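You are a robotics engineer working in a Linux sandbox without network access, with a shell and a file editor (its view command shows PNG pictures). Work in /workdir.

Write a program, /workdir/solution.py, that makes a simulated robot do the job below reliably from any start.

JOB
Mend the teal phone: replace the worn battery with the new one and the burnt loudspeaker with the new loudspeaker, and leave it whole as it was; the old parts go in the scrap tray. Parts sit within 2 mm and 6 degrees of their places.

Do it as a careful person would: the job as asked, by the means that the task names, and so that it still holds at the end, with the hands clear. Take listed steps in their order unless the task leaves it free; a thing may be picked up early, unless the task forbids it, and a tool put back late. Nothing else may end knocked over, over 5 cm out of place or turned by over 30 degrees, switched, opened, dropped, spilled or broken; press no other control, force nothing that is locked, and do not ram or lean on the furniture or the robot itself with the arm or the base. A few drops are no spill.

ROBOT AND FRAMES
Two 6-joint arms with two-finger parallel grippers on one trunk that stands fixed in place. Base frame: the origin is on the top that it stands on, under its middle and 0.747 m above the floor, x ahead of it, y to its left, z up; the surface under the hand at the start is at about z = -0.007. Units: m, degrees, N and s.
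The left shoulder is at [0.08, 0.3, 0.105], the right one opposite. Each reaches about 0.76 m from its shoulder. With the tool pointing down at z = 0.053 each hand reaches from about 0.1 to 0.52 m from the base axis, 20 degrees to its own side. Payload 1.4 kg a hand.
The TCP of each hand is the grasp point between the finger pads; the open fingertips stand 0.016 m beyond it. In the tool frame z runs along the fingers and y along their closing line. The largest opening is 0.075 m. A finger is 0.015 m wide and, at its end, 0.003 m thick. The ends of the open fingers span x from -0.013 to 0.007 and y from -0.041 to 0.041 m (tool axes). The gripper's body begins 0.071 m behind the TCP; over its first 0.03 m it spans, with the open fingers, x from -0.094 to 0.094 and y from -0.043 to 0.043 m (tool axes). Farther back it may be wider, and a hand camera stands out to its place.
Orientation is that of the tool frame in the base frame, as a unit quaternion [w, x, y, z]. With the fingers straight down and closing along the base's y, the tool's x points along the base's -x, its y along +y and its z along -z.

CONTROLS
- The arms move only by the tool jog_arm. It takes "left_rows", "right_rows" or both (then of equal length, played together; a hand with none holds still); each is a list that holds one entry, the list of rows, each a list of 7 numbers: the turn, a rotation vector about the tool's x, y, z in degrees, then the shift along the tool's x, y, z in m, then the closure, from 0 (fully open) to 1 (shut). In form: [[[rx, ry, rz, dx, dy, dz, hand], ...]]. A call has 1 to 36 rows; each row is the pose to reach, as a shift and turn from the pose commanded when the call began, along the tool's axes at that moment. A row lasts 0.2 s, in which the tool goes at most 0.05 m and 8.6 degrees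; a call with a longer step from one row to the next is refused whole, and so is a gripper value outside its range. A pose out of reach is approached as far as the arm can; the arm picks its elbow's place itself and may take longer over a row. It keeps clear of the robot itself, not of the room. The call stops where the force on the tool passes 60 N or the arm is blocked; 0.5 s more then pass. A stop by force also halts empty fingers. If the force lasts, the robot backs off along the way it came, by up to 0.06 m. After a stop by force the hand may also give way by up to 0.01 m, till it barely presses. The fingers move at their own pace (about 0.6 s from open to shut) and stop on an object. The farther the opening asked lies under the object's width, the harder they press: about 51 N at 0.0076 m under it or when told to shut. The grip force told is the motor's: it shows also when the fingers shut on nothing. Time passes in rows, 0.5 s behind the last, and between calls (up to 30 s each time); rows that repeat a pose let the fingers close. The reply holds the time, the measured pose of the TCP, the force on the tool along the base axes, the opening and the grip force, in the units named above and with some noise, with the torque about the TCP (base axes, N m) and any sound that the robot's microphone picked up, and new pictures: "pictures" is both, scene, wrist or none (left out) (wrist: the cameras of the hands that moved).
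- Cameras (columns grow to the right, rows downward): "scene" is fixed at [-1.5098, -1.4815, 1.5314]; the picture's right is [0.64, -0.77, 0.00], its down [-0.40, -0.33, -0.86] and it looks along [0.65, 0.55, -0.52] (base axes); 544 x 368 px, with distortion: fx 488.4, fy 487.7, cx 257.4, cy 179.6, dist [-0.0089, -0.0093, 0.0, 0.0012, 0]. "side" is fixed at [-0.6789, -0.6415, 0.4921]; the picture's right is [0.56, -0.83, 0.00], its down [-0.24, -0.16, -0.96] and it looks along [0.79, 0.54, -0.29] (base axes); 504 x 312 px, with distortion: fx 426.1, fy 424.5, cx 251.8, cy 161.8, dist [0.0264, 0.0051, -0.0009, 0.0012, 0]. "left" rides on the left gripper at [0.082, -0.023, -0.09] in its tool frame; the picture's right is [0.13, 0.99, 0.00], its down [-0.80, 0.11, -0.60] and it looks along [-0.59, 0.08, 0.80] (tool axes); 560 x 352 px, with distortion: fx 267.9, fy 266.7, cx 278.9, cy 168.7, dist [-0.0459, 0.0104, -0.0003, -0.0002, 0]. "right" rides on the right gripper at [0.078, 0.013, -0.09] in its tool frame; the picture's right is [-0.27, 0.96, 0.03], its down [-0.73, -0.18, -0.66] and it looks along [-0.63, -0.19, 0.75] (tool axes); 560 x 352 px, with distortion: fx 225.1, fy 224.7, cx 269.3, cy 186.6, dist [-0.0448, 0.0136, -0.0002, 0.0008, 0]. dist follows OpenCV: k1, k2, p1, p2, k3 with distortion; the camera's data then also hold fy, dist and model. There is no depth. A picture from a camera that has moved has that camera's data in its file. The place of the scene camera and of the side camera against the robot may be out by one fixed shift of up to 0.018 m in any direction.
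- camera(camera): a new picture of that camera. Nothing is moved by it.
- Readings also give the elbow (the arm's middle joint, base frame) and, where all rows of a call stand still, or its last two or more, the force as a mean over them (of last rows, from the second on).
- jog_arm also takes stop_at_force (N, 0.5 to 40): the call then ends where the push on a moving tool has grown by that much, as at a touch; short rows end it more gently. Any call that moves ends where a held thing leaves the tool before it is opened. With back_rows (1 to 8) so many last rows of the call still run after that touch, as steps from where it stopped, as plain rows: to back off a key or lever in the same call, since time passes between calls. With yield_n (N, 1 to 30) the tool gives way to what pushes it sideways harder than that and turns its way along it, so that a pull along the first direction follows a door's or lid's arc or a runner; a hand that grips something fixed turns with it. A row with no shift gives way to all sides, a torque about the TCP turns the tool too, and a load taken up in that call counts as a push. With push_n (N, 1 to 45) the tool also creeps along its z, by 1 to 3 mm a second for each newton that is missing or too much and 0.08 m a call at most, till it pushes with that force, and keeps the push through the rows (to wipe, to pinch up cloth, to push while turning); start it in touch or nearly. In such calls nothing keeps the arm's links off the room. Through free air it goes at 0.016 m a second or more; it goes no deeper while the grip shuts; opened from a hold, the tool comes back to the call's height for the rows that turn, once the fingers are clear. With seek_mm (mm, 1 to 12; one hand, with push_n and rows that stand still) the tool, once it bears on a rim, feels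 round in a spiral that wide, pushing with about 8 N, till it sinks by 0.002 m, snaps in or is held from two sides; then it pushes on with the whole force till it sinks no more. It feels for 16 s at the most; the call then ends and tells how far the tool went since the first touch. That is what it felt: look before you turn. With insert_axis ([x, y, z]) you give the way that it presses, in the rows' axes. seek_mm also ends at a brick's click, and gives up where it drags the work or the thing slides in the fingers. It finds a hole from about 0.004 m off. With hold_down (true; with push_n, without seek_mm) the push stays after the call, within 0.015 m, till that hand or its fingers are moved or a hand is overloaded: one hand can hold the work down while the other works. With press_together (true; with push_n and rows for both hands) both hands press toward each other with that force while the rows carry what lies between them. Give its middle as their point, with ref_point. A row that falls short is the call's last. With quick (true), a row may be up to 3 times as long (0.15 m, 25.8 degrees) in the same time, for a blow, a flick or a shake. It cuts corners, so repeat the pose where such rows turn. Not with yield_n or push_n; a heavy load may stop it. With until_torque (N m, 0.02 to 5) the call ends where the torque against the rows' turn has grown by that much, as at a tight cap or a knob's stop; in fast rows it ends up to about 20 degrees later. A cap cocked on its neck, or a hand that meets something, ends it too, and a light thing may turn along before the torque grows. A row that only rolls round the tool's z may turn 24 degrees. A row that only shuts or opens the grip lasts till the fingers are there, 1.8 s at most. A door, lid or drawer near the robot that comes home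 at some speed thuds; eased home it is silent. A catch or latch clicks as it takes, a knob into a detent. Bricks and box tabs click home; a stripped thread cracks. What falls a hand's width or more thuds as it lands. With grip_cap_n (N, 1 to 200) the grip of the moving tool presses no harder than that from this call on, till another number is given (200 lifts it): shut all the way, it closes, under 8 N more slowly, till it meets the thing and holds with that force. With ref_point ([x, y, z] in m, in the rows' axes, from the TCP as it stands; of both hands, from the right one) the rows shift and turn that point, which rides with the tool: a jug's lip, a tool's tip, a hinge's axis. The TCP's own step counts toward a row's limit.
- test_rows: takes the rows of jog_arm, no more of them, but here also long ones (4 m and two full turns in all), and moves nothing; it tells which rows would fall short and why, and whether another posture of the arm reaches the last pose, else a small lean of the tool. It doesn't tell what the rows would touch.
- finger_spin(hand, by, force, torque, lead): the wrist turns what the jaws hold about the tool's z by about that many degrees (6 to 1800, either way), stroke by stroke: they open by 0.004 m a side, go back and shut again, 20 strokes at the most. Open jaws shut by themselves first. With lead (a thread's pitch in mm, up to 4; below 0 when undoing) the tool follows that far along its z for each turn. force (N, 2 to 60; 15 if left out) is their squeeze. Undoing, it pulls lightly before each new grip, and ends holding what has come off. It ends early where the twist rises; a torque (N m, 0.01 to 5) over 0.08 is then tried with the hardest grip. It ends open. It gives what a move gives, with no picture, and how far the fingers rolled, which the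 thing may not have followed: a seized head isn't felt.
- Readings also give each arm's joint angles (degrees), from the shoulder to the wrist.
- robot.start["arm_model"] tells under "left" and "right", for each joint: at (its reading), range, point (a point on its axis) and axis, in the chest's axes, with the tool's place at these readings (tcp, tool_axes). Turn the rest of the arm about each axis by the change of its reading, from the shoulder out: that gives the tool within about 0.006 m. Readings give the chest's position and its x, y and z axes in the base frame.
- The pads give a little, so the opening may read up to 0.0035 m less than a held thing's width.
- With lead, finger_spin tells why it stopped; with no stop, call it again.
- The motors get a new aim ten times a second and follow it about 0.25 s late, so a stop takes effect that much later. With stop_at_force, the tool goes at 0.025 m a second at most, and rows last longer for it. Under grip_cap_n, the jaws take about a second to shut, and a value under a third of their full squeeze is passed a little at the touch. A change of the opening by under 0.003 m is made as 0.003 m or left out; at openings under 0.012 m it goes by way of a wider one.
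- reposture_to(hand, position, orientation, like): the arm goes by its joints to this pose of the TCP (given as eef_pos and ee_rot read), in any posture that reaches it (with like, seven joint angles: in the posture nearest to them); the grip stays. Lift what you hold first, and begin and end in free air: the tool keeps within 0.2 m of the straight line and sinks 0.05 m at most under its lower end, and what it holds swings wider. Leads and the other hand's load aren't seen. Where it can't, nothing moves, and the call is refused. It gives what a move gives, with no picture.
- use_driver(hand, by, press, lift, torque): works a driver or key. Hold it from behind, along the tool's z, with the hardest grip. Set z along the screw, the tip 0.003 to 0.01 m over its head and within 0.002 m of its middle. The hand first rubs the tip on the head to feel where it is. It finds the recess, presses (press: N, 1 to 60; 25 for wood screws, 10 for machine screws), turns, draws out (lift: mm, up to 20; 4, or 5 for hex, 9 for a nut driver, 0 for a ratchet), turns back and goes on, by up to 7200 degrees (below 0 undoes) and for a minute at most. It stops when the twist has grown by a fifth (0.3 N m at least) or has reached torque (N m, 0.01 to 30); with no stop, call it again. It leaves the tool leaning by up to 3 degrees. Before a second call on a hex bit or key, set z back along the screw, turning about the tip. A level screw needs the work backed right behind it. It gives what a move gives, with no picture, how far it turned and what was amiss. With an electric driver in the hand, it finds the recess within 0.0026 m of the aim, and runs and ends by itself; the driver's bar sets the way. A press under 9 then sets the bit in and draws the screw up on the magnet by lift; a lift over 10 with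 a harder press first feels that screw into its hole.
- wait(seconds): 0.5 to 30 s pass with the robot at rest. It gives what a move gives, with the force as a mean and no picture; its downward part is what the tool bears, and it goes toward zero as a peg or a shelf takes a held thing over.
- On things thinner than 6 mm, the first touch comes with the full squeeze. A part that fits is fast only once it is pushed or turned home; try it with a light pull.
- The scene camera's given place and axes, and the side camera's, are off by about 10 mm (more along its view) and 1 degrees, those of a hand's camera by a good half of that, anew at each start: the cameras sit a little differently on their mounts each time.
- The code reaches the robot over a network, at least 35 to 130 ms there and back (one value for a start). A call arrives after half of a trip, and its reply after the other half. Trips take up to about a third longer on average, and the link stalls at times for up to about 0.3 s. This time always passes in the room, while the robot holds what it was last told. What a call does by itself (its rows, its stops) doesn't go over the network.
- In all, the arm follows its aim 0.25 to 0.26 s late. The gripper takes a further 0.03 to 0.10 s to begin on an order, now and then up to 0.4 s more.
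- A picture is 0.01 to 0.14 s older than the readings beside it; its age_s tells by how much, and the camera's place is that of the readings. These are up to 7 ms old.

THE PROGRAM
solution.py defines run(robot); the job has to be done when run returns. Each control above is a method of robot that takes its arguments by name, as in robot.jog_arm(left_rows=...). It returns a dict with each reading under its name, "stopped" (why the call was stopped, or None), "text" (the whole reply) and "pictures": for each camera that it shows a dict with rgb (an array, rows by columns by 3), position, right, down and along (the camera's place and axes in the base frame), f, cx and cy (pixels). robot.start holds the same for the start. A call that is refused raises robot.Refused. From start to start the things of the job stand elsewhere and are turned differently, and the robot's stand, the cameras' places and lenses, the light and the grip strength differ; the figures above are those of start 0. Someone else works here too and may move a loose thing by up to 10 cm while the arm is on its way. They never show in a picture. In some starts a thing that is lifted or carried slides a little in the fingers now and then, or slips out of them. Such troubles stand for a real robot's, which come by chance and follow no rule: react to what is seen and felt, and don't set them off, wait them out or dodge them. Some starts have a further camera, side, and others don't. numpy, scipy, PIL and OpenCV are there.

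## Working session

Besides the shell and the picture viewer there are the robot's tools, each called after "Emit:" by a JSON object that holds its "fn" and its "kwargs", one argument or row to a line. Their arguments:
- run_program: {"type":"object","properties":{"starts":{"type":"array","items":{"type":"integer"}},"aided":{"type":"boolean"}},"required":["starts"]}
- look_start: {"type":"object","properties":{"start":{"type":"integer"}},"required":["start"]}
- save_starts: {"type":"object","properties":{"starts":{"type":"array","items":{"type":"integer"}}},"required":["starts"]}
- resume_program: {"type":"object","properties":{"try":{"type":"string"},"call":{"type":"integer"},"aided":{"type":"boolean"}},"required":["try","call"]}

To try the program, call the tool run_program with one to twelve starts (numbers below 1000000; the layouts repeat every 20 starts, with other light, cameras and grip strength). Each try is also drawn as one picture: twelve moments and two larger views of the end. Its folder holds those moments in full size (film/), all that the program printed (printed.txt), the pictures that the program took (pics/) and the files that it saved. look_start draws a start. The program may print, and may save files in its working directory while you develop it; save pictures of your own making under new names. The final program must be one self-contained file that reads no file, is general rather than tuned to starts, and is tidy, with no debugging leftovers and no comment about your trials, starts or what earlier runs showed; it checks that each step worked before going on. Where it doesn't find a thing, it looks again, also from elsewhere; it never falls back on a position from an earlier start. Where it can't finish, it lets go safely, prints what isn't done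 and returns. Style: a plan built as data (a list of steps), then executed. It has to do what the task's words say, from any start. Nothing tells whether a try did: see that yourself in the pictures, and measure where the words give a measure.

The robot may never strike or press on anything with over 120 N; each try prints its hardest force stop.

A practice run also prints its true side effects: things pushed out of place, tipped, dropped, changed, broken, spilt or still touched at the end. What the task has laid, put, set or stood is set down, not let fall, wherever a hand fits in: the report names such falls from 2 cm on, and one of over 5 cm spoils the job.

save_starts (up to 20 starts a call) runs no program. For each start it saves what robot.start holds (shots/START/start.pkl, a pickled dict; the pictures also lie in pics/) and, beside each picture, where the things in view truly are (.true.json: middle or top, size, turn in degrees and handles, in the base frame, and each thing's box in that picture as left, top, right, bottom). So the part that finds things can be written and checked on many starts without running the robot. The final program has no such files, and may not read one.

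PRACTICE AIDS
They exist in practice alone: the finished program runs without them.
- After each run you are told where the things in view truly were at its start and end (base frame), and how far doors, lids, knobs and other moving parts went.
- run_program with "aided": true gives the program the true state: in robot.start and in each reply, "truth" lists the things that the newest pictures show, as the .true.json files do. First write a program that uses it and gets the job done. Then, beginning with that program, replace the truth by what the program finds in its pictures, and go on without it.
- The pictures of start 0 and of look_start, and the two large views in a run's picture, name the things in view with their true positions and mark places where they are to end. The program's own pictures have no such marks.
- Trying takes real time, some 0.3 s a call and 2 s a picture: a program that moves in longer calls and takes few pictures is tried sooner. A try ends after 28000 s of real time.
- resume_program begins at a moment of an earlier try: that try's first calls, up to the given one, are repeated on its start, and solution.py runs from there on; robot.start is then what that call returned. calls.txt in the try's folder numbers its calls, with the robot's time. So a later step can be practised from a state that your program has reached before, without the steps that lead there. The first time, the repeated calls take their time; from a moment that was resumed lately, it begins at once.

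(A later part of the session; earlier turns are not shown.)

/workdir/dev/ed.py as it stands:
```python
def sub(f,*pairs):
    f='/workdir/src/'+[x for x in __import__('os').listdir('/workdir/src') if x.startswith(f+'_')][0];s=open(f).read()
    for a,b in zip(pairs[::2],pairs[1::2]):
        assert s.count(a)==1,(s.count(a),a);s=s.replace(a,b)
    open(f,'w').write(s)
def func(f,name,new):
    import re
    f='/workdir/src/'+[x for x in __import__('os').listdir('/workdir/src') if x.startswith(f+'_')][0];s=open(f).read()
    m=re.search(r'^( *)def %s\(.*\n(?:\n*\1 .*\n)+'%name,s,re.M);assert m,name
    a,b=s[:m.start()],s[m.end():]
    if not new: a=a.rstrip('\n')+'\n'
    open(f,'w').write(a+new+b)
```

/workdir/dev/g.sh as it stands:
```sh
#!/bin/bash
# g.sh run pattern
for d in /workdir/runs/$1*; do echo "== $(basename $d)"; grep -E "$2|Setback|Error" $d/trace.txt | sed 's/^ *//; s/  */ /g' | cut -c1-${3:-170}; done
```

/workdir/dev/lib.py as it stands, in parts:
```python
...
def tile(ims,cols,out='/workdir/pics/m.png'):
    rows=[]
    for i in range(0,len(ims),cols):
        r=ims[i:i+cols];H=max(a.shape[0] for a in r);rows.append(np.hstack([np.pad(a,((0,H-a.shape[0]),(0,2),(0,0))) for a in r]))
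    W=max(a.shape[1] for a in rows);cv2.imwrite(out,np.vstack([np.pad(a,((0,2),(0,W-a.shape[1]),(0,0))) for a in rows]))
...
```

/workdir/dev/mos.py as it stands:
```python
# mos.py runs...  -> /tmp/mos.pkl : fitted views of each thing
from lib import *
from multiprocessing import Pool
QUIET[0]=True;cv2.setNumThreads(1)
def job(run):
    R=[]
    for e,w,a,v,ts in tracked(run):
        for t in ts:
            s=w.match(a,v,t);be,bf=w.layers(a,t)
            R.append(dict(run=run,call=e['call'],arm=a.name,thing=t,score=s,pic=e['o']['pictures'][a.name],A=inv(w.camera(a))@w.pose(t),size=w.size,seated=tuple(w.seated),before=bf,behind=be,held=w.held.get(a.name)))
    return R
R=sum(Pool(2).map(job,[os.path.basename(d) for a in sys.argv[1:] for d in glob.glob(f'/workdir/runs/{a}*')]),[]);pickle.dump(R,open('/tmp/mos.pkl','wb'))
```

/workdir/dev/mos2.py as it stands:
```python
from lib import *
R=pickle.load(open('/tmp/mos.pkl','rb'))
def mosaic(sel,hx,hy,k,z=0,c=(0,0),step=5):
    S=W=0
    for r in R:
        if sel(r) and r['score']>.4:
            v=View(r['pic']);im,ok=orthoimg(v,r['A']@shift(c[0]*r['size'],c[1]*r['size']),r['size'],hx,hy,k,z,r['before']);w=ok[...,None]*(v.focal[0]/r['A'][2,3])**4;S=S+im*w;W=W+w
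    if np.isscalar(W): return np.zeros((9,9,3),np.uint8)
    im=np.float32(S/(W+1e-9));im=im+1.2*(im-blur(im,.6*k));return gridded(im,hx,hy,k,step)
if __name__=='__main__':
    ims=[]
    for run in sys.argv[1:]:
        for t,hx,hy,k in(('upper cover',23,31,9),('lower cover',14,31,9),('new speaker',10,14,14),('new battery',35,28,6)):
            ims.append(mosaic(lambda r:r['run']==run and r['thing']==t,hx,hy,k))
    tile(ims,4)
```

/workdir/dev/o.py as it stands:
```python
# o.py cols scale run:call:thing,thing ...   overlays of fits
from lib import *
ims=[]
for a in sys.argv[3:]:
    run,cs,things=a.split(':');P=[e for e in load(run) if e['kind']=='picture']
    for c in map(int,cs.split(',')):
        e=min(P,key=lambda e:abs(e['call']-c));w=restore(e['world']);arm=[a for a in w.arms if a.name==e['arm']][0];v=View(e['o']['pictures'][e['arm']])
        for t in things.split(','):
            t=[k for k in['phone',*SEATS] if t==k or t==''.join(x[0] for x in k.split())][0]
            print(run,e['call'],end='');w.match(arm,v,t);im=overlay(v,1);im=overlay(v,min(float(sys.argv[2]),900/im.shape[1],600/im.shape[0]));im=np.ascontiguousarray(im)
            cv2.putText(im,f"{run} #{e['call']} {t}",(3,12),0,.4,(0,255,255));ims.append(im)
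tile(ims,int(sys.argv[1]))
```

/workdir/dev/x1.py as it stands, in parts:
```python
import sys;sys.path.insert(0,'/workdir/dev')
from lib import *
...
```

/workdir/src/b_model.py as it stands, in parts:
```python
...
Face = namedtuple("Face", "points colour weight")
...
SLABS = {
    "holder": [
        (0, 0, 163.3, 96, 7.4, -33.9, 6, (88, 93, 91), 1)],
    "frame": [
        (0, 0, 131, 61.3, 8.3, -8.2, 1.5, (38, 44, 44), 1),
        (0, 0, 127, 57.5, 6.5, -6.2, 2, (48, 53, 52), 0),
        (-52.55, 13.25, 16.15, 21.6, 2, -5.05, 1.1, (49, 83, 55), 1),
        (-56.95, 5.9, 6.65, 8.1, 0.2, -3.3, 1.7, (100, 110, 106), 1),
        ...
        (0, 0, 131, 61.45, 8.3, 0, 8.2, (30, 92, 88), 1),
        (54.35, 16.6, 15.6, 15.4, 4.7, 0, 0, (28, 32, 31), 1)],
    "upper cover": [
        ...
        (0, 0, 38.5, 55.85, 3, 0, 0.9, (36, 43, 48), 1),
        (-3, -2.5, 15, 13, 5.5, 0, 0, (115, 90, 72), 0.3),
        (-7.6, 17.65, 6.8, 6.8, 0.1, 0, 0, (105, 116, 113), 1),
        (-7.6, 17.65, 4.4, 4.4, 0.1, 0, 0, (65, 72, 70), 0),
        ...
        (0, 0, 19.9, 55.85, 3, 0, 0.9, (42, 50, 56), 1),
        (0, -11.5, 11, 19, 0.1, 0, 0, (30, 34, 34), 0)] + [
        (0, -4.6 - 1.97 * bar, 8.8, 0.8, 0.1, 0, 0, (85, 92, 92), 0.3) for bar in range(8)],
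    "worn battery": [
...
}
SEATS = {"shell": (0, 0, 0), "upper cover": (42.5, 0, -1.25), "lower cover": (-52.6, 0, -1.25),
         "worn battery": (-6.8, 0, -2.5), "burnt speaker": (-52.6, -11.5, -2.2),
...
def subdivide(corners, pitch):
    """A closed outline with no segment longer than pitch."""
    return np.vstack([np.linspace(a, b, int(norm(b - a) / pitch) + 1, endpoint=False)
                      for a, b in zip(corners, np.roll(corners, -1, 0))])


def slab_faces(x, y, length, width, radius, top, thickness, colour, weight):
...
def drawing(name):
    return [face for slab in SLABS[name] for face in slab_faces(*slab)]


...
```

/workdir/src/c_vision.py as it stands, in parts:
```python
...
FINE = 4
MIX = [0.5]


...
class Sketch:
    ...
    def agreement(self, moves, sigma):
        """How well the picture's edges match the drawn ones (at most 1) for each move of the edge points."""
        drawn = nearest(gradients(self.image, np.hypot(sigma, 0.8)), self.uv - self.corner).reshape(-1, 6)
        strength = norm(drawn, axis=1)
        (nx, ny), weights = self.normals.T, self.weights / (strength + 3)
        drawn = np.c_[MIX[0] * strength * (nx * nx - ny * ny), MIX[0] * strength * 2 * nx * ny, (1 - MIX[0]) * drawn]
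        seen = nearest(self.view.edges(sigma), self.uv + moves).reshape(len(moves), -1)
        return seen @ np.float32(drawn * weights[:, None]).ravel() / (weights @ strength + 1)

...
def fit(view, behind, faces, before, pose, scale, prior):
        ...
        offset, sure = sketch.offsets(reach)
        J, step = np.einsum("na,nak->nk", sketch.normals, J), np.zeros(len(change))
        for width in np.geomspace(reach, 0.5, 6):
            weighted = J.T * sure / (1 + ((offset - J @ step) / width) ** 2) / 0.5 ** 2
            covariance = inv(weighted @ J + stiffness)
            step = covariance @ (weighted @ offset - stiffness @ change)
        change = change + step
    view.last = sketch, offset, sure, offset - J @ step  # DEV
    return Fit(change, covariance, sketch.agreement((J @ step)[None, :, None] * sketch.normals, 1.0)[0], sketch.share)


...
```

View /workdir/start0/pics/000_side.png

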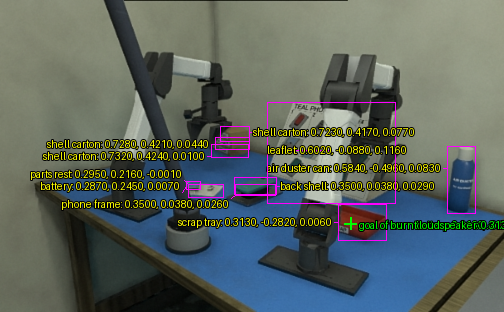

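```bash
cd /workdir/dev && cat > /tmp/e.py <<'E'
import sys;sys.path.insert(0,'/workdir/dev')
from ed import *
sub('c',"MIX = [0.5]\n","",
"drawn = np.c_[MIX[0] * strength * (nx * nx - ny * ny), MIX[0] * strength * 2 * nx * ny, (1 - MIX[0]) * drawn]",
"drawn = np.c_[strength * (nx * nx - ny * ny), strength * 2 * nx * ny, drawn] / 2",
"    return Fit(change, covariance, sketch.agreement((J @ step)[None, :, None] * sketch.normals, 1.0)[0], sketch.share)\n",
"""    agreement = sketch.agreement((J @ step)[None, :, None] * sketch.normals, 1.0)[0]
    found = sure @ (abs(offset - J @ step) < 0.6) / (sketch.weights.sum() + 1)
    return Fit(change, covariance, (2 * agreement + found) / 3, sketch.share)
""")
E
python3 /tmp/e.py; python3 mos.py 023 025 026 && python3 mos2.py 026_start0 026_start13
```

```text
(no output)
```

View /workdir/pics/m.png

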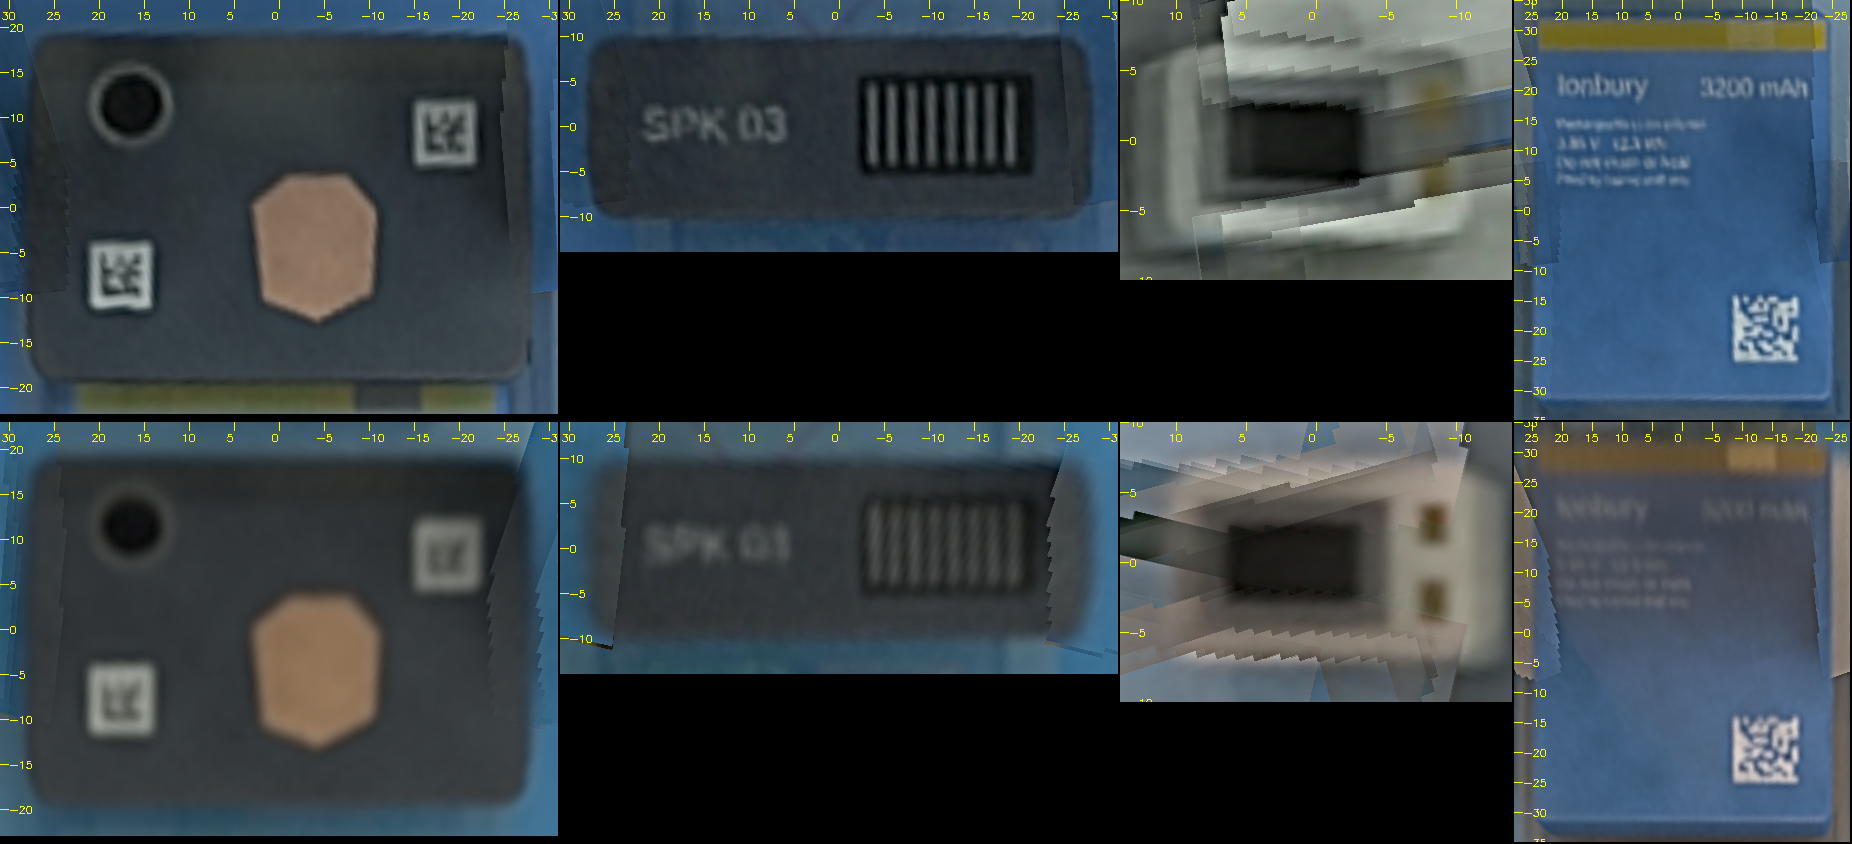

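```bash
cd /workdir/dev && cat cal.py; cat > /tmp/e.py <<'E'
import sys;sys.path.insert(0,'/workdir/dev')
from ed import *
sub('b',
"        (-3, -2.5, 15, 13, 5.5, 0, 0, (115, 90, 72), 0.3),\n",
"        (11.55, 16.45, 9.1, 9.1, 4.55, 0, 0, (58, 64, 66), 0.5),\n        (11.55, 16.45, 7.1, 7.1, 3.55, 0, 0, (12, 13, 14), 1),\n",
"""        (0, -11.5, 11, 19, 0.1, 0, 0, (30, 34, 34), 0)] + [
        (0, -4.6 - 1.97 * bar, 8.8, 0.8, 0.1, 0, 0, (85, 92, 92), 0.3) for bar in range(8)],""",
"""        (0.2, 13.7, 3.6, 16, 0.1, 0, 0, (56, 64, 70), 0.3),
        (0, -11.8, 11.2, 19.3, 0.1, 0, 0, (18, 21, 22), 0.7)] + [
        (0, -3.9 - 2.17 * bar, 9, 0.8, 0.1, 0, 0, (85, 92, 92), 0.3) for bar in range(8)],""",
"        (54.35, 16.6, 15.6, 15.4, 4.7, 0, 0, (28, 32, 31), 1)],",
"""        (54.35, 16.6, 15.6, 15.4, 4.7, 0, 0, (28, 32, 31), 1),
        (56.5, 3, 4, 4, 2, 0, 0, (110, 120, 100), 1),
        (-42.8, 0, 2.4, 15.3, 0.1, 0, 0, (45, 105, 100), 0.3)],""",
"        (0, 0, 163.3, 96, 7.4, -33.9, 6, (88, 93, 91), 1)],",
"        (0, 0, 163.3, 96, 7.4, -33.9, 6, (88, 93, 91), 1),\n        (-70.9, 0, 4.4, 39.4, 0.1, -33.9, 0, (66, 70, 69), 0.3)],",
"        (-52.55, 13.25,", "        (10.5, 0, 8.5, 34.5, 0.1, -6.2, 0, (28, 31, 31), 0.7),\n        (-24.2, 0, 8.5, 34.5, 0.1, -6.2, 0, (28, 31, 31), 0.7),\n        (-52.55, 13.25,",
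"SEATS = {", """PATCHES = {"upper cover": [((115, 85, 65), [(3.7, -0.6), (0.2, 3), (-9.7, 1.9), (-12.7, -4.2), (-9.1, -10.3), (0, -10.9), (3.6, -7.3)])]}
SEATS = {""",
"    return [face for slab in SLABS[name] for face in slab_faces(*slab)]\n",
"""    return [face for slab in SLABS[name] for face in slab_faces(*slab)] + [
        Face(subdivide(np.pad(corners, [(0, 0), (0, 1)]), 2), np.float32(colour), 1) for colour, corners in PATCHES.get(name, [])]
""")
E
python3 /tmp/e.py; python3 mos.py 022 023 025 026 ; cat > /tmp/m3.py <<'E'
import sys;sys.path.insert(0,'/workdir/dev')
from mos2 import *
ims=[]
for sel in (lambda r:'shell' in r['seated'], lambda r:r['seated']==('worn battery','burnt speaker'), lambda r:not r['seated']):
    z=0 if not ims else -2.4 if len(ims)==1 else -5.5
    ims.append(mosaic(lambda r:r['run']=='026_start0' and r['thing']=='phone' and sel(r),70,34,7,z))
tile(ims,4)
import collections
D=collections.defaultdict(list)
for r in R: D[r['thing'],r['held']==r['thing']].append(r['score'])
for k in sorted(D): print(k,len(D[k]),np.percentile(D[k],[0,10,50]))
E
python3 /tmp/m3.py
```

```text
from lib import *
import lib
# obs: dict(view, names, A, before, behind, seated(bool), s)
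def build(o):
    F=[];own=[]
    for n in o['names']:
        off=np.array(SEATS.get(n,(0,0,0)) if o.get('seated') else (0,0,0),float)
        for k,sl in enumerate(SLABS[n]):
            fs=slab_faces(*sl);F+=placed(fs,shift(*off));own+=[(n,k,off)]*len(fs)
    return F,own
def calibrate(obs,sig,iters=4,first=(2,2,2,1,1,1),colours=True):
    keys=[(n,k) for n in dict.fromkeys(n for o in obs for n in o['names']) for k in range(len(SLABS[n]))];ix={k:i*6 for i,k in enumerate(keys)};N=6*len(keys)
    g0=np.array([SLABS[n][k][:6] for n,k in keys],float).ravel();g=g0.copy();S=np.array([sig(n,k) for n,k in keys],float).ravel()+1e-4
    for it in range(iters):
        H=np.diag(S**-2.);b=(g0-g)/S**2;sc=[];rs=[];col={}
        for n,k in keys:
            if SLABS[n][k][6]==0:
                base=max(j for j in range(k) if SLABS[n][j][6]>0);r=np.zeros(N);r[ix[n,k]+5]=1;r[ix[n,base]+5]=-1;H+=np.outer(r,r)*1e6;b-=r*(r@g)*1e6
        for o in obs:
            F,own=build(o);v=o['view'];s=o.get('s',1.)
            r=fit(v,lambda c:(o.get('behind',[]),placed(F,o['A']@twist(c),s),o['before']),np.diag(first if it==0 else o.get('sig',[.3,.3,.5,.4,.4,.3]))**2.)
            sk,off,sure,res=v.last;o['A']=A=o['A']@twist(r.change);sc.append(r.score);o['score']=r.score
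            if r.score<0.3: continue
            P=sk.points;D=np.einsum('na,nak->nk',sk.normals,slope(lambda d:v.project(P+A[:3,:3]@d),3));Q=apply(inv(A),P)
            B=np.c_[D,np.radians(np.cross(Q,D))];J=np.zeros((len(P),N))
            for i,f in enumerate(sk.ids):
                n,k,of=own[f];cx,cy,lx,ly,rr,z=SLABS[n][k][:6];q=Q[i,:2]/s-of[:2]-[cx,cy];sg=np.sign(q);e=np.maximum(abs(q)-[lx/2-rr,ly/2-rr],0);nn=e*sg/(norm(e)+1e-9)
                J[i,ix[n,k]:ix[n,k]+6]=s*np.array([D[i,0],D[i,1],D[i,0]*sg[0]/2,D[i,1]*sg[1]/2,D[i,:2]@(nn-sg) if e.min()>0.05*rr else 0,D[i,2]])
            w=np.sqrt(sure/(1+(res/(1.0 if it<2 else .6))**2))/0.5*o.get('w',1);Jw=J*w[:,None];Bw=B*w[:,None]
            Pj=Jw-Bw@np.linalg.lstsq(Bw,Jw,rcond=None)[0];H+=Pj.T@Pj;b+=Pj.T@(res*w);rs.append(np.sqrt((w*w*res*res).sum()/(w*w).sum()))
            if colours and it==iters-1:
                lab=sk.labels[2::4,2::4];im=v.image[sk.corner[1]:,sk.corner[0]:][:lab.shape[0],:lab.shape[1]]
                for f,(n,k,_) in enumerate(own):
                    m=cv2.erode(np.uint8(lab==f+1+len(o.get('behind',[]))),np.ones((3,3)))>0
                    if m.sum()>3:col.setdefault((n,k,F[f].weight is None),[]).append(np.median(im[m],0))
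        g=g+np.linalg.solve(H,b);sd=np.sqrt(np.diag(inv(H)))
        for n,k in keys:
            x=g[ix[n,k]:ix[n,k]+6];x[4]=np.clip(x[4],0.05,min(x[2:4])/2);SLABS[n][k]=(*map(float,x),*SLABS[n][k][6:])
        drawing.cache_clear();print('iter',it,'score',np.mean(sc).round(3),'min',np.min(sc).round(2),'rms',np.mean(rs).round(3))
    for n,k in keys:
        c=lambda w:tuple(np.median(col[n,k,w],0).round().astype(int).tolist()) if (n,k,w) in col else None
        print('%-14s'%n,k,tuple(round(x,2) for x in SLABS[n][k][:7]),c(False),c(True),'sd',' '.join('%.2f'%x for x in sd[ix[n,k]:ix[n,k]+6]))
def save_model():
    import re
    s=open('/workdir/src/b_model.py').read();a=s.index('SLABS = {');b=s.index('\n}\n',a)
    num=lambda x:('%.2f'%(round(x*20)/20+0.)).rstrip('0').rstrip('.')
    t='SLABS = {\n'+'\n'.join('    "%s": [\n'%n+',\n'.join('        ('+', '.join(map(num,sl[:7]))+', %s, %s)'%(tuple(sl[7]),num(sl[8])) for sl in v)+'],' for n,v in SLABS.items())
    open('/workdir/src/b_model.py','w').write(s[:a]+t+s[b:])
('burnt speaker', False) 2 [0.67 0.67 0.68]
('burnt speaker', True) 3 [0.36 0.36 0.37]
('lower cover', False) 6 [0.63 0.63 0.68]
('lower cover', True) 6 [0.55 0.56 0.66]
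('new battery', False) 19 [0.7  0.7  0.72]
('new battery', True) 27 [0.57 0.67 0.73]
('new speaker', False) 16 [0.49 0.56 0.74]
('new speaker', True) 37 [0.46 0.52 0.65]
('phone', False) 357 [0.16 0.67 0.71]
('shell', False) 4 [0.5  0.54 0.63]
('shell', True) 60 [0.46 0.63 0.65]
('upper cover', False) 14 [0.74 0.75 0.77]
('upper cover', True) 19 [0.69 0.74 0.81]
('worn battery', False) 3 [0.84 0.84 0.85]
('worn battery', True) 3 [0.63 0.63 0.63]
```

View /workdir/pics/m.png

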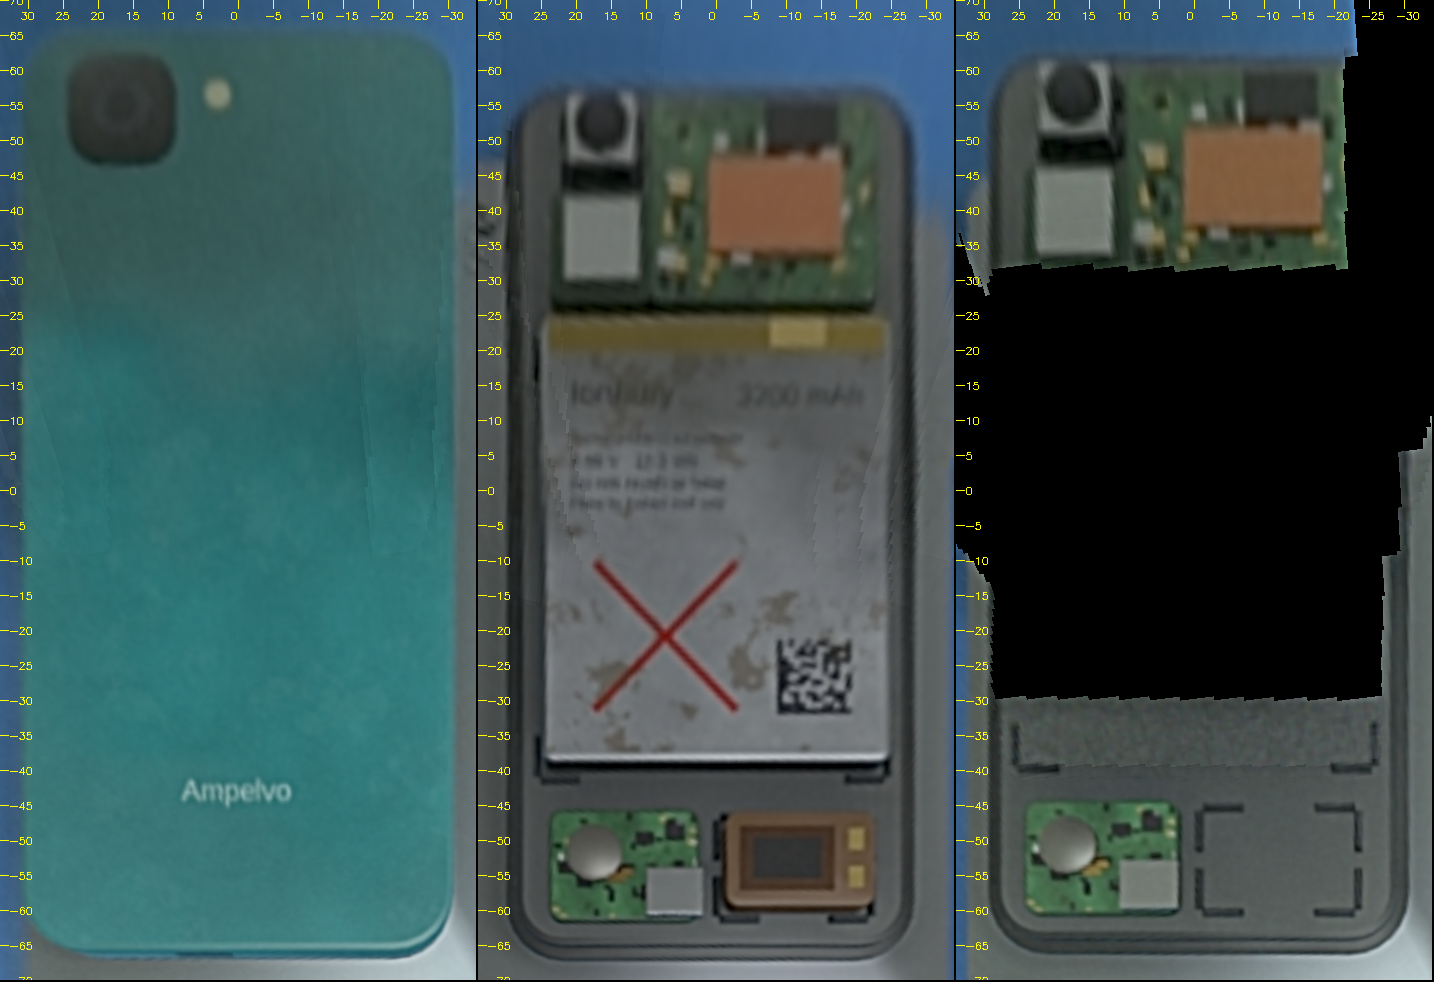

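```bash
cd /workdir && dev/g.sh 026_start0 "STEP install|PUSH -|AT |BEFORE|HOME" | tail -n +4| head -70; dev/g.sh 026_start13 "STEP install|PUSH -|AT |BEFORE|HOME|heard" 120| sed -n '/STEP install/,$p'
```

```text
PUSH -3 -1.42 -1.68 -4.17 -0.44 0.31 -0.00 
PUSH -7 -1.13 -2.07 -4.59 -0.50 0.33 -0.03 
STEP install ['new battery'] call 219 cpu 24
BEFORE 0.13 0.25 3.39 0.51 -0.14 0.03
PUSH -1 -0.21 0.12 -2.43 0.01 0.01 -0.00 
AT -0.25 0.40 1.32 0.48 -0.13 -0.01
PUSH -4 0.02 0.22 -2.97 0.03 0.02 0.01 
AT -0.28 0.43 1.29 0.45 -0.10 -0.03
PUSH -8 -0.06 0.17 -3.63 0.10 -0.02 -0.02 
AT -0.33 0.39 1.26 0.44 -0.12 -0.04
PUSH -12 -0.33 -0.04 -4.38 0.16 0.02 -0.10 
AT -0.36 0.42 1.12 0.42 -0.07 -0.05
PUSH -16 -0.27 -0.34 -5.71 -0.09 0.17 0.01 snap
AT -0.36 -0.07 0.28 0.10 0.02 -0.01
HOME new battery -0.17 -0.01 0.12 0.09 -0.05 -0.06
STEP install ['new speaker'] call 293 cpu 33
BEFORE 0.07 0.01 2.74 0.19 -0.11 -0.01
PUSH -1 0.79 -0.37 -1.16 -0.16 -0.16 0.04 
AT 0.17 -0.29 1.68 0.10 -0.22 -0.09
PUSH -4 0.20 -0.83 -2.80 -0.23 -0.00 0.02 
AT 0.25 -0.49 0.41 -0.01 -0.11 -0.15
PUSH -8 -0.06 -1.31 -4.50 -0.29 0.16 0.02 snap
AT 0.29 -0.78 -0.73 0.06 -0.09 -0.18
HOME new speaker 0.30 -0.79 -0.79 0.21 -0.06 -0.20
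STEP install ['upper cover'] call 369 cpu 39
BEFORE -0.31 0.05 3.27 0.01 -0.07 -0.06
PUSH -1 -0.46 0.44 -2.07 0.02 0.08 0.01 
AT -0.78 0.24 1.57 -0.05 0.21 -0.07
PUSH -4 -0.27 0.47 -2.89 0.08 0.05 0.01 
AT -0.68 0.23 1.34 -0.05 0.31 -0.09
PUSH -8 -0.26 0.27 -3.72 0.17 -0.00 -0.04 
AT -0.68 0.24 1.18 -0.04 0.32 -0.11
PUSH -12 0.17 0.25 -5.31 0.14 -0.02 -0.01 snap
AT -0.21 -0.03 0.31 -0.14 0.22 -0.12
HOME upper cover -0.21 -0.04 0.49 -0.11 0.10 -0.10
STEP install ['lower cover'] call 435 cpu 44
raise Setback(complaint)
lib.Setback: lost sight of the lower cover
STEP install ['new battery'] call 208 cpu 22
PUSH -3 -2.00 1.18 -1.83 0.16 0.38 0.07 
PUSH -7 -2.95 1.13 -3.89 0.37 0.69 -0.02 
BEFORE -0.12 0.10 2.31 0.28 -0.19 -0.02
PUSH -1 -0.09 -0.08 -0.93 -0.15 -0.10 -0.02 
AT -0.16 0.14 1.63 0.16 -0.32 -0.05
PUSH -4 -0.12 0.09 -1.56 -0.16 0.01 -0.00 
AT -0.05 0.10 1.53 0.11 -0.26 -0.03
PUSH -8 -0.67 0.17 -2.02 -0.09 0.13 -0.03 
AT -0.10 0.08 1.58 0.10 -0.16 -0.02
PUSH -12 -1.26 0.39 -2.74 0.03 0.22 -0.09 
AT -0.07 0.13 1.48 0.09 -0.15 -0.01
PUSH -16 -1.54 0.68 -3.48 0.06 0.37 0.02 
AT -0.08 0.10 1.45 0.03 -0.12 0.08
PUSH -20 -2.00 0.69 -3.93 0.09 0.46 -0.03 
AT -0.07 0.11 1.42 0.02 -0.11 0.08
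PUSH -25 -3.56 2.49 -6.59 0.62 0.82 -0.13 
AT 0.02 0.03 1.18 -0.00 -0.12 0.07
#264 play l n9 t420 p 340.4 -85.2 23.7 | dq 0.1 -9.0 -5.3 -3.7 1.6 -0.0 | F -0.4 0.6 25.7 | gap 47.0 {'heard': 'snap'}
PUSH -30 -4.84 3.89 -12.72 1.26 1.42 -0.14 snap
AT -0.57 -0.01 0.47 0.08 0.00 0.09
HOME new battery -0.72 0.02 0.62 -0.22 -0.01 0.03
STEP install ['new speaker'] call 270 cpu 30
BEFORE 0.09 0.39 3.15 0.07 -0.23 0.00
PUSH -1 0.33 1.13 -1.17 0.23 -0.15 0.05 
AT 0.75 1.14 2.43 0.37 -0.39 0.03
PUSH -4 -0.33 0.57 -3.52 0.05 0.08 -0.02 
AT 0.14 0.31 0.27 0.28 -0.19 -0.03
PUSH -8 -0.23 0.44 -4.00 0.11 0.18 -0.14 
AT 0.09 0.18 0.20 0.33 -0.14 -0.04
PUSH -12 -1.05 0.83 -4.39 0.07 0.24 0.01 
AT 0.01 0.02 0.23 0.38 -0.14 0.01
PUSH -16 -1.05 0.82 -4.86 0.04 0.27 0.01 
AT 0.08 0.06 0.17 0.41 -0.17 0.02
PUSH -20 -0.94 0.64 -5.12 0.07 0.30 -0.02 
AT 0.07 0.01 0.21 0.46 -0.15 0.03
PUSH -25 -1.23 0.79 -5.63 0.34 0.09 -0.00 
AT 0.08 0.00 0.17 0.80 -0.40 0.01
PUSH -30 -2.94 -0.01 -7.05 -0.03 0.48 0.10 
AT 0.08 -0.05 -0.02 0.74 -0.34 0.01
BEFORE 0.15 0.02 2.55 -0.07 0.16 0.11
PUSH -1 0.38 0.28 -1.77 0.14 -0.17 -0.07 
AT 0.26 0.12 1.10 0.04 0.05 0.08
PUSH -4 -0.08 0.41 -2.27 0.20 -0.08 -0.06 
AT 0.10 -0.12 0.92 0.17 0.10 0.09
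PUSH -8 -0.50 0.60 -2.94 0.20 0.09 -0.05 
AT 0.05 -0.23 0.71 0.15 0.17 0.11
PUSH -12 -0.25 0.18 -3.52 0.15 0.09 -0.10 
AT 0.11 -0.27 0.55 0.05 0.13 0.18
PUSH -16 -0.57 0.55 -3.63 0.16 0.13 -0.05 
AT 0.05 -0.33 0.70 0.00 0.17 0.19
PUSH -20 -0.66 0.53 -4.04 0.17 0.12 -0.05 
AT 0.08 -0.29 0.62 0.12 0.12 0.21
#354 play r n9 t559 p 287.5 -99.5 27.8 | dq 0.1 -4.8 -3.6 4.0 3.3 0.1 | F 0.5 -1.2 24.1 | gap 12.0 {'heard': 'snap'}
PUSH -25 -0.97 0.60 -4.38 0.17 0.23 -0.04 snap
AT 0.07 -0.34 0.66 0.13 0.17 0.21
#356 play r n2 t560 p 288.9 -100.1 30.3 | dq -0.0 -0.0 -0.1 0.2 0.3 -0.1 | F 1.5 0.6 4.0 | gap 12.0 {'heard': 'pop'}
HOME new speaker 0.25 -0.18 0.84 0.26 0.14 0.27
STEP install ['upper cover'] call 360 cpu 42
raise Setback(complaint)
lib.Setback: a place is out of reach
```

```bash
cd /workdir && sed -n "/STEP install \['new speaker/,/BEFORE/p" runs/026_start13/trace.txt | grep -E "fit|ALIGN|GAP|GRIPPED|play" | sed 's/  */ /g; s/| dq.*| F/| F/' | cut -c1-110 | head -48; grep STATE runs/026_start13/trace.txt | tail -3 | cut -c1-700; cd dev; python3 o.py 3 8 026_start13:274,276,280,284,290,294:ns
```

```text
 #271 play l n16 t434 p 341.0 72.5 53.9 | F 1.4 -0.6 -0.5 | gap 27.1 
 fit new speaker -0.91 0.75 0.77 -0.17 0.09 -0.03 0.01 score 0.81 share 1.00
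 #273 play l n7 t437 p 340.7 72.9 23.9 | F 0.3 -0.1 0.7 | gap 17.0 
 fit new speaker -1.09 -0.12 -0.36 0.70 -0.28 0.08 -0.01 score 0.58 share 0.98
 #275 play l n6 t439 p 343.1 73.8 15.7 | F -0.3 0.6 -0.2 | gap 17.0 
 fit new speaker -0.37 0.29 -0.10 0.06 -0.20 0.03 -0.05 score 0.44 share 0.89
 fit new speaker -0.60 0.73 -1.01 -0.60 -0.19 0.30 -0.06 score 0.43 share 0.90
 ALIGN -0.09 -0.63 -0.48 -0.02 0.44 -0.22
 #277 play l n6 t441 p 343.3 72.4 10.4 | F 0.5 0.4 0.8 | gap 17.0 
 fit new speaker -0.12 0.34 -0.02 -0.33 -0.08 0.02 -0.09 score 0.45 share 0.83
 fit new speaker -0.32 0.81 -0.90 -1.13 0.01 0.13 -0.06 score 0.44 share 0.84
 ALIGN -0.10 0.43 0.09 0.31 0.15 0.05
 #279 play l n3 t443 p 343.3 72.6 10.4 | F 0.1 -0.3 1.0 | gap 12.0 
 GAP new speaker 12.0 12.170528056890362 0.9573917688889971
 fit new speaker -0.51 -0.27 0.16 -0.05 -0.02 0.01 0.02 score 0.58 share 0.56
 GRIPPED 0.29 0.60 0.27 0.30 0.21 -0.00 0.957379989487566
 #281 play l n9 t446 p 343.2 72.5 58.1 | F 0.1 -0.3 0.2 | gap 12.0 
 fit new speaker -0.25 -0.40 0.56 -1.25 -0.04 -0.15 -0.04 score 0.47 share 0.53
 fit new speaker -0.31 -0.34 0.42 -1.49 -0.08 -0.15 -0.02 score 0.48 share 0.55
 #283 play l n16 t450 p 219.6 61.3 54.9 | F -0.1 0.7 0.0 | gap 12.0 
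 fit new speaker 0.01 -0.16 0.19 0.08 0.00 0.11 0.03 score 0.70 share 0.54
 #285 play l n8 t452 p 218.3 62.8 7.1 | F -0.5 0.9 -0.2 | gap 12.0 
 #286 play l n10 t455 p 218.3 62.3 -2.9 | F -0.1 0.6 2.8 | gap 12.0 
 #287 play l n2 t456 p 218.1 62.4 -2.7 | F 0.0 -0.2 2.0 | gap 12.0 
 #288 play l n3 t458 p 218.1 62.4 -2.7 | F 0.0 0.2 -0.4 | gap 16.0 
 #289 play l n12 t461 p 220.1 63.4 54.7 | F 0.3 -0.4 -0.9 | gap 16.0 
 fit new speaker 0.92 -1.37 -0.25 -1.30 0.07 -0.35 -0.02 score 0.88 share 1.00
 #291 play l n18 t465 p 172.0 419.8 134.9 | F 0.4 0.6 -1.2 | gap 16.0 
 #292 play r n21 t470 p 210.4 61.0 57.9 | F 0.3 -0.3 -1.7 | gap 27.1 
 fit new speaker -1.77 2.36 1.53 0.38 0.07 0.03 0.09 score 0.87 share 1.00
 #294 play r n8 t472 p 213.2 60.8 13.6 | F -1.5 -3.0 0.0 | gap 17.0 
 fit new speaker -0.36 -2.43 0.62 0.08 -0.09 0.27 0.11 score 0.88 share 0.96
 #296 play r n6 t474 p 211.3 60.4 5.9 | F -0.7 0.3 0.5 | gap 17.0 
 fit new speaker 0.02 1.82 0.98 -0.08 0.27 -0.22 0.00 score 0.84 share 0.88
 ALIGN 1.28 0.35 -0.29 0.22 -0.04 -0.23
 #298 play r n6 t477 p 211.8 60.5 0.7 | F 1.0 -0.5 2.2 | gap 16.8 
 fit new speaker -0.63 -0.06 0.20 0.02 0.24 0.05 0.01 score 0.83 share 0.79
 ALIGN 0.56 0.67 0.43 0.27 0.29 -0.14
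 #300 play r n3 t478 p 212.1 60.9 0.8 | F 0.3 -0.7 0.3 | gap 12.0 
 GAP new speaker 12.0 12.167630248656259 0.9571786947541366
 fit new speaker 0.24 -0.01 0.08 -0.05 0.05 0.04 0.01 score 0.80 share 0.50
 GRIPPED 0.43 -0.20 0.40 0.18 0.35 -0.10 0.9571710246344416
 #302 play r n9 t481 p 213.1 61.4 57.5 | F 0.3 -0.2 -0.5 | gap 12.0 
 fit new speaker 0.13 -0.21 0.32 -1.28 -0.00 0.11 -0.03 score 0.62 share 0.48
 #304 play r n18 t485 p 288.8 -101.3 53.3 | F 0.0 0.7 -0.1 | gap 12.0 
 fit phone -0.93 1.42 0.28 -0.17 -0.12 0.41 0.01 score 0.72 share 0.84
 fit new speaker 0.03 -0.02 0.16 -0.28 0.02 -0.01 -0.02 score 0.50 share 0.48
 fit new speaker 0.08 -0.07 0.23 -0.56 0.05 -0.12 0.00 score 0.50 share 0.49
STATE {'shell': '136.0 -97.8 5.4 0.0 -0.2 89.6', 'burnt speaker': '319.8 -455.8 4.4 -0.3 -0.0 -89.7', 'upper cover': '334.7 -236.6 -0.4 0.0 1.4 -0.4', 'phone': '346.0 -100.3 34.3 0.1 0.1 -5.0', 'new speaker': '340.9 64.8 9.3 -0.6 1.5 -165.2', 'worn battery': '325.8 -393.2 1.9 -0.0 -1.2 -0.5', 'lower cover': '236.9 -235.8 -0.3 -0.4 4.2 -0.6', 'new battery': '338.2 126.0 9.8 0.2 -0.4 15.4'} scale 0.955 table -4.4 ['0.4 0.3 0.2 -1.9 -1.0 1.1', '-0.2 -0.1 0.4 -0.4 1.3 -3.5']
STATE {'shell': '135.6 -96.2 5.7 0.0 -0.2 89.3', 'burnt speaker': '321.5 -455.3 4.3 -0.3 -0.0 -89.9', 'upper cover': '335.9 -235.1 -0.4 0.1 1.4 -0.7', 'phone': '346.5 -98.7 34.2 0.1 0.1 -5.2', 'new speaker': '339.8 65.1 9.1 -0.6 1.6 -165.6', 'worn battery': '327.4 -392.5 1.9 0.0 -1.2 -0.8', 'lower cover': '238.0 -234.5 0.0 -0.4 4.2 -0.9'} scale 0.957 table -4.6 ['0.3 0.3 -0.0 -1.4 -1.0 0.7', '-0.1 0.1 0.0 -0.3 1.2 -3.1']
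STATE {'shell': '135.3 -97.4 4.8 0.1 -0.0 89.4', 'burnt speaker': '320.2 -455.0 3.4 -0.2 0.2 -89.8', 'upper cover': '334.8 -235.6 -1.1 0.2 1.5 -0.6', 'phone': '345.8 -99.4 33.6 0.1 0.2 -5.1', 'worn battery': '326.3 -392.5 1.1 0.1 -1.2 -0.7', 'lower cover': '236.9 -235.0 -0.7 -0.3 4.3 -0.7'} scale 0.957 table -5.2 ['0.4 0.5 -0.3 -1.3 -1.0 1.0', '-0.2 0.1 0.3 -0.3 1.1 -3.3']
026_start13 274      fit new speaker    -1.08  -0.14  -0.32   0.67  -0.26   0.09  -0.01 score 0.64 share 0.98
026_start13 276      fit new speaker    -0.38   0.28  -0.11   0.08  -0.19   0.05  -0.05 score 0.49 share 0.89
026_start13 280      fit new speaker    -0.52  -0.25   0.15  -0.05   0.02   0.02   0.01 score 0.61 share 0.56
026_start13 284      fit new speaker     0.01  -0.12   0.15   0.11  -0.10   0.11   0.04 score 0.69 share 0.53
026_start13 290      fit new speaker     0.91  -1.33  -0.33  -1.23   0.04  -0.35  -0.02 score 0.85 share 1.00
026_start13 293      fit new speaker    -1.77   2.36   1.54   0.37   0.07   0.05   0.09 score 0.84 share 1.00
```

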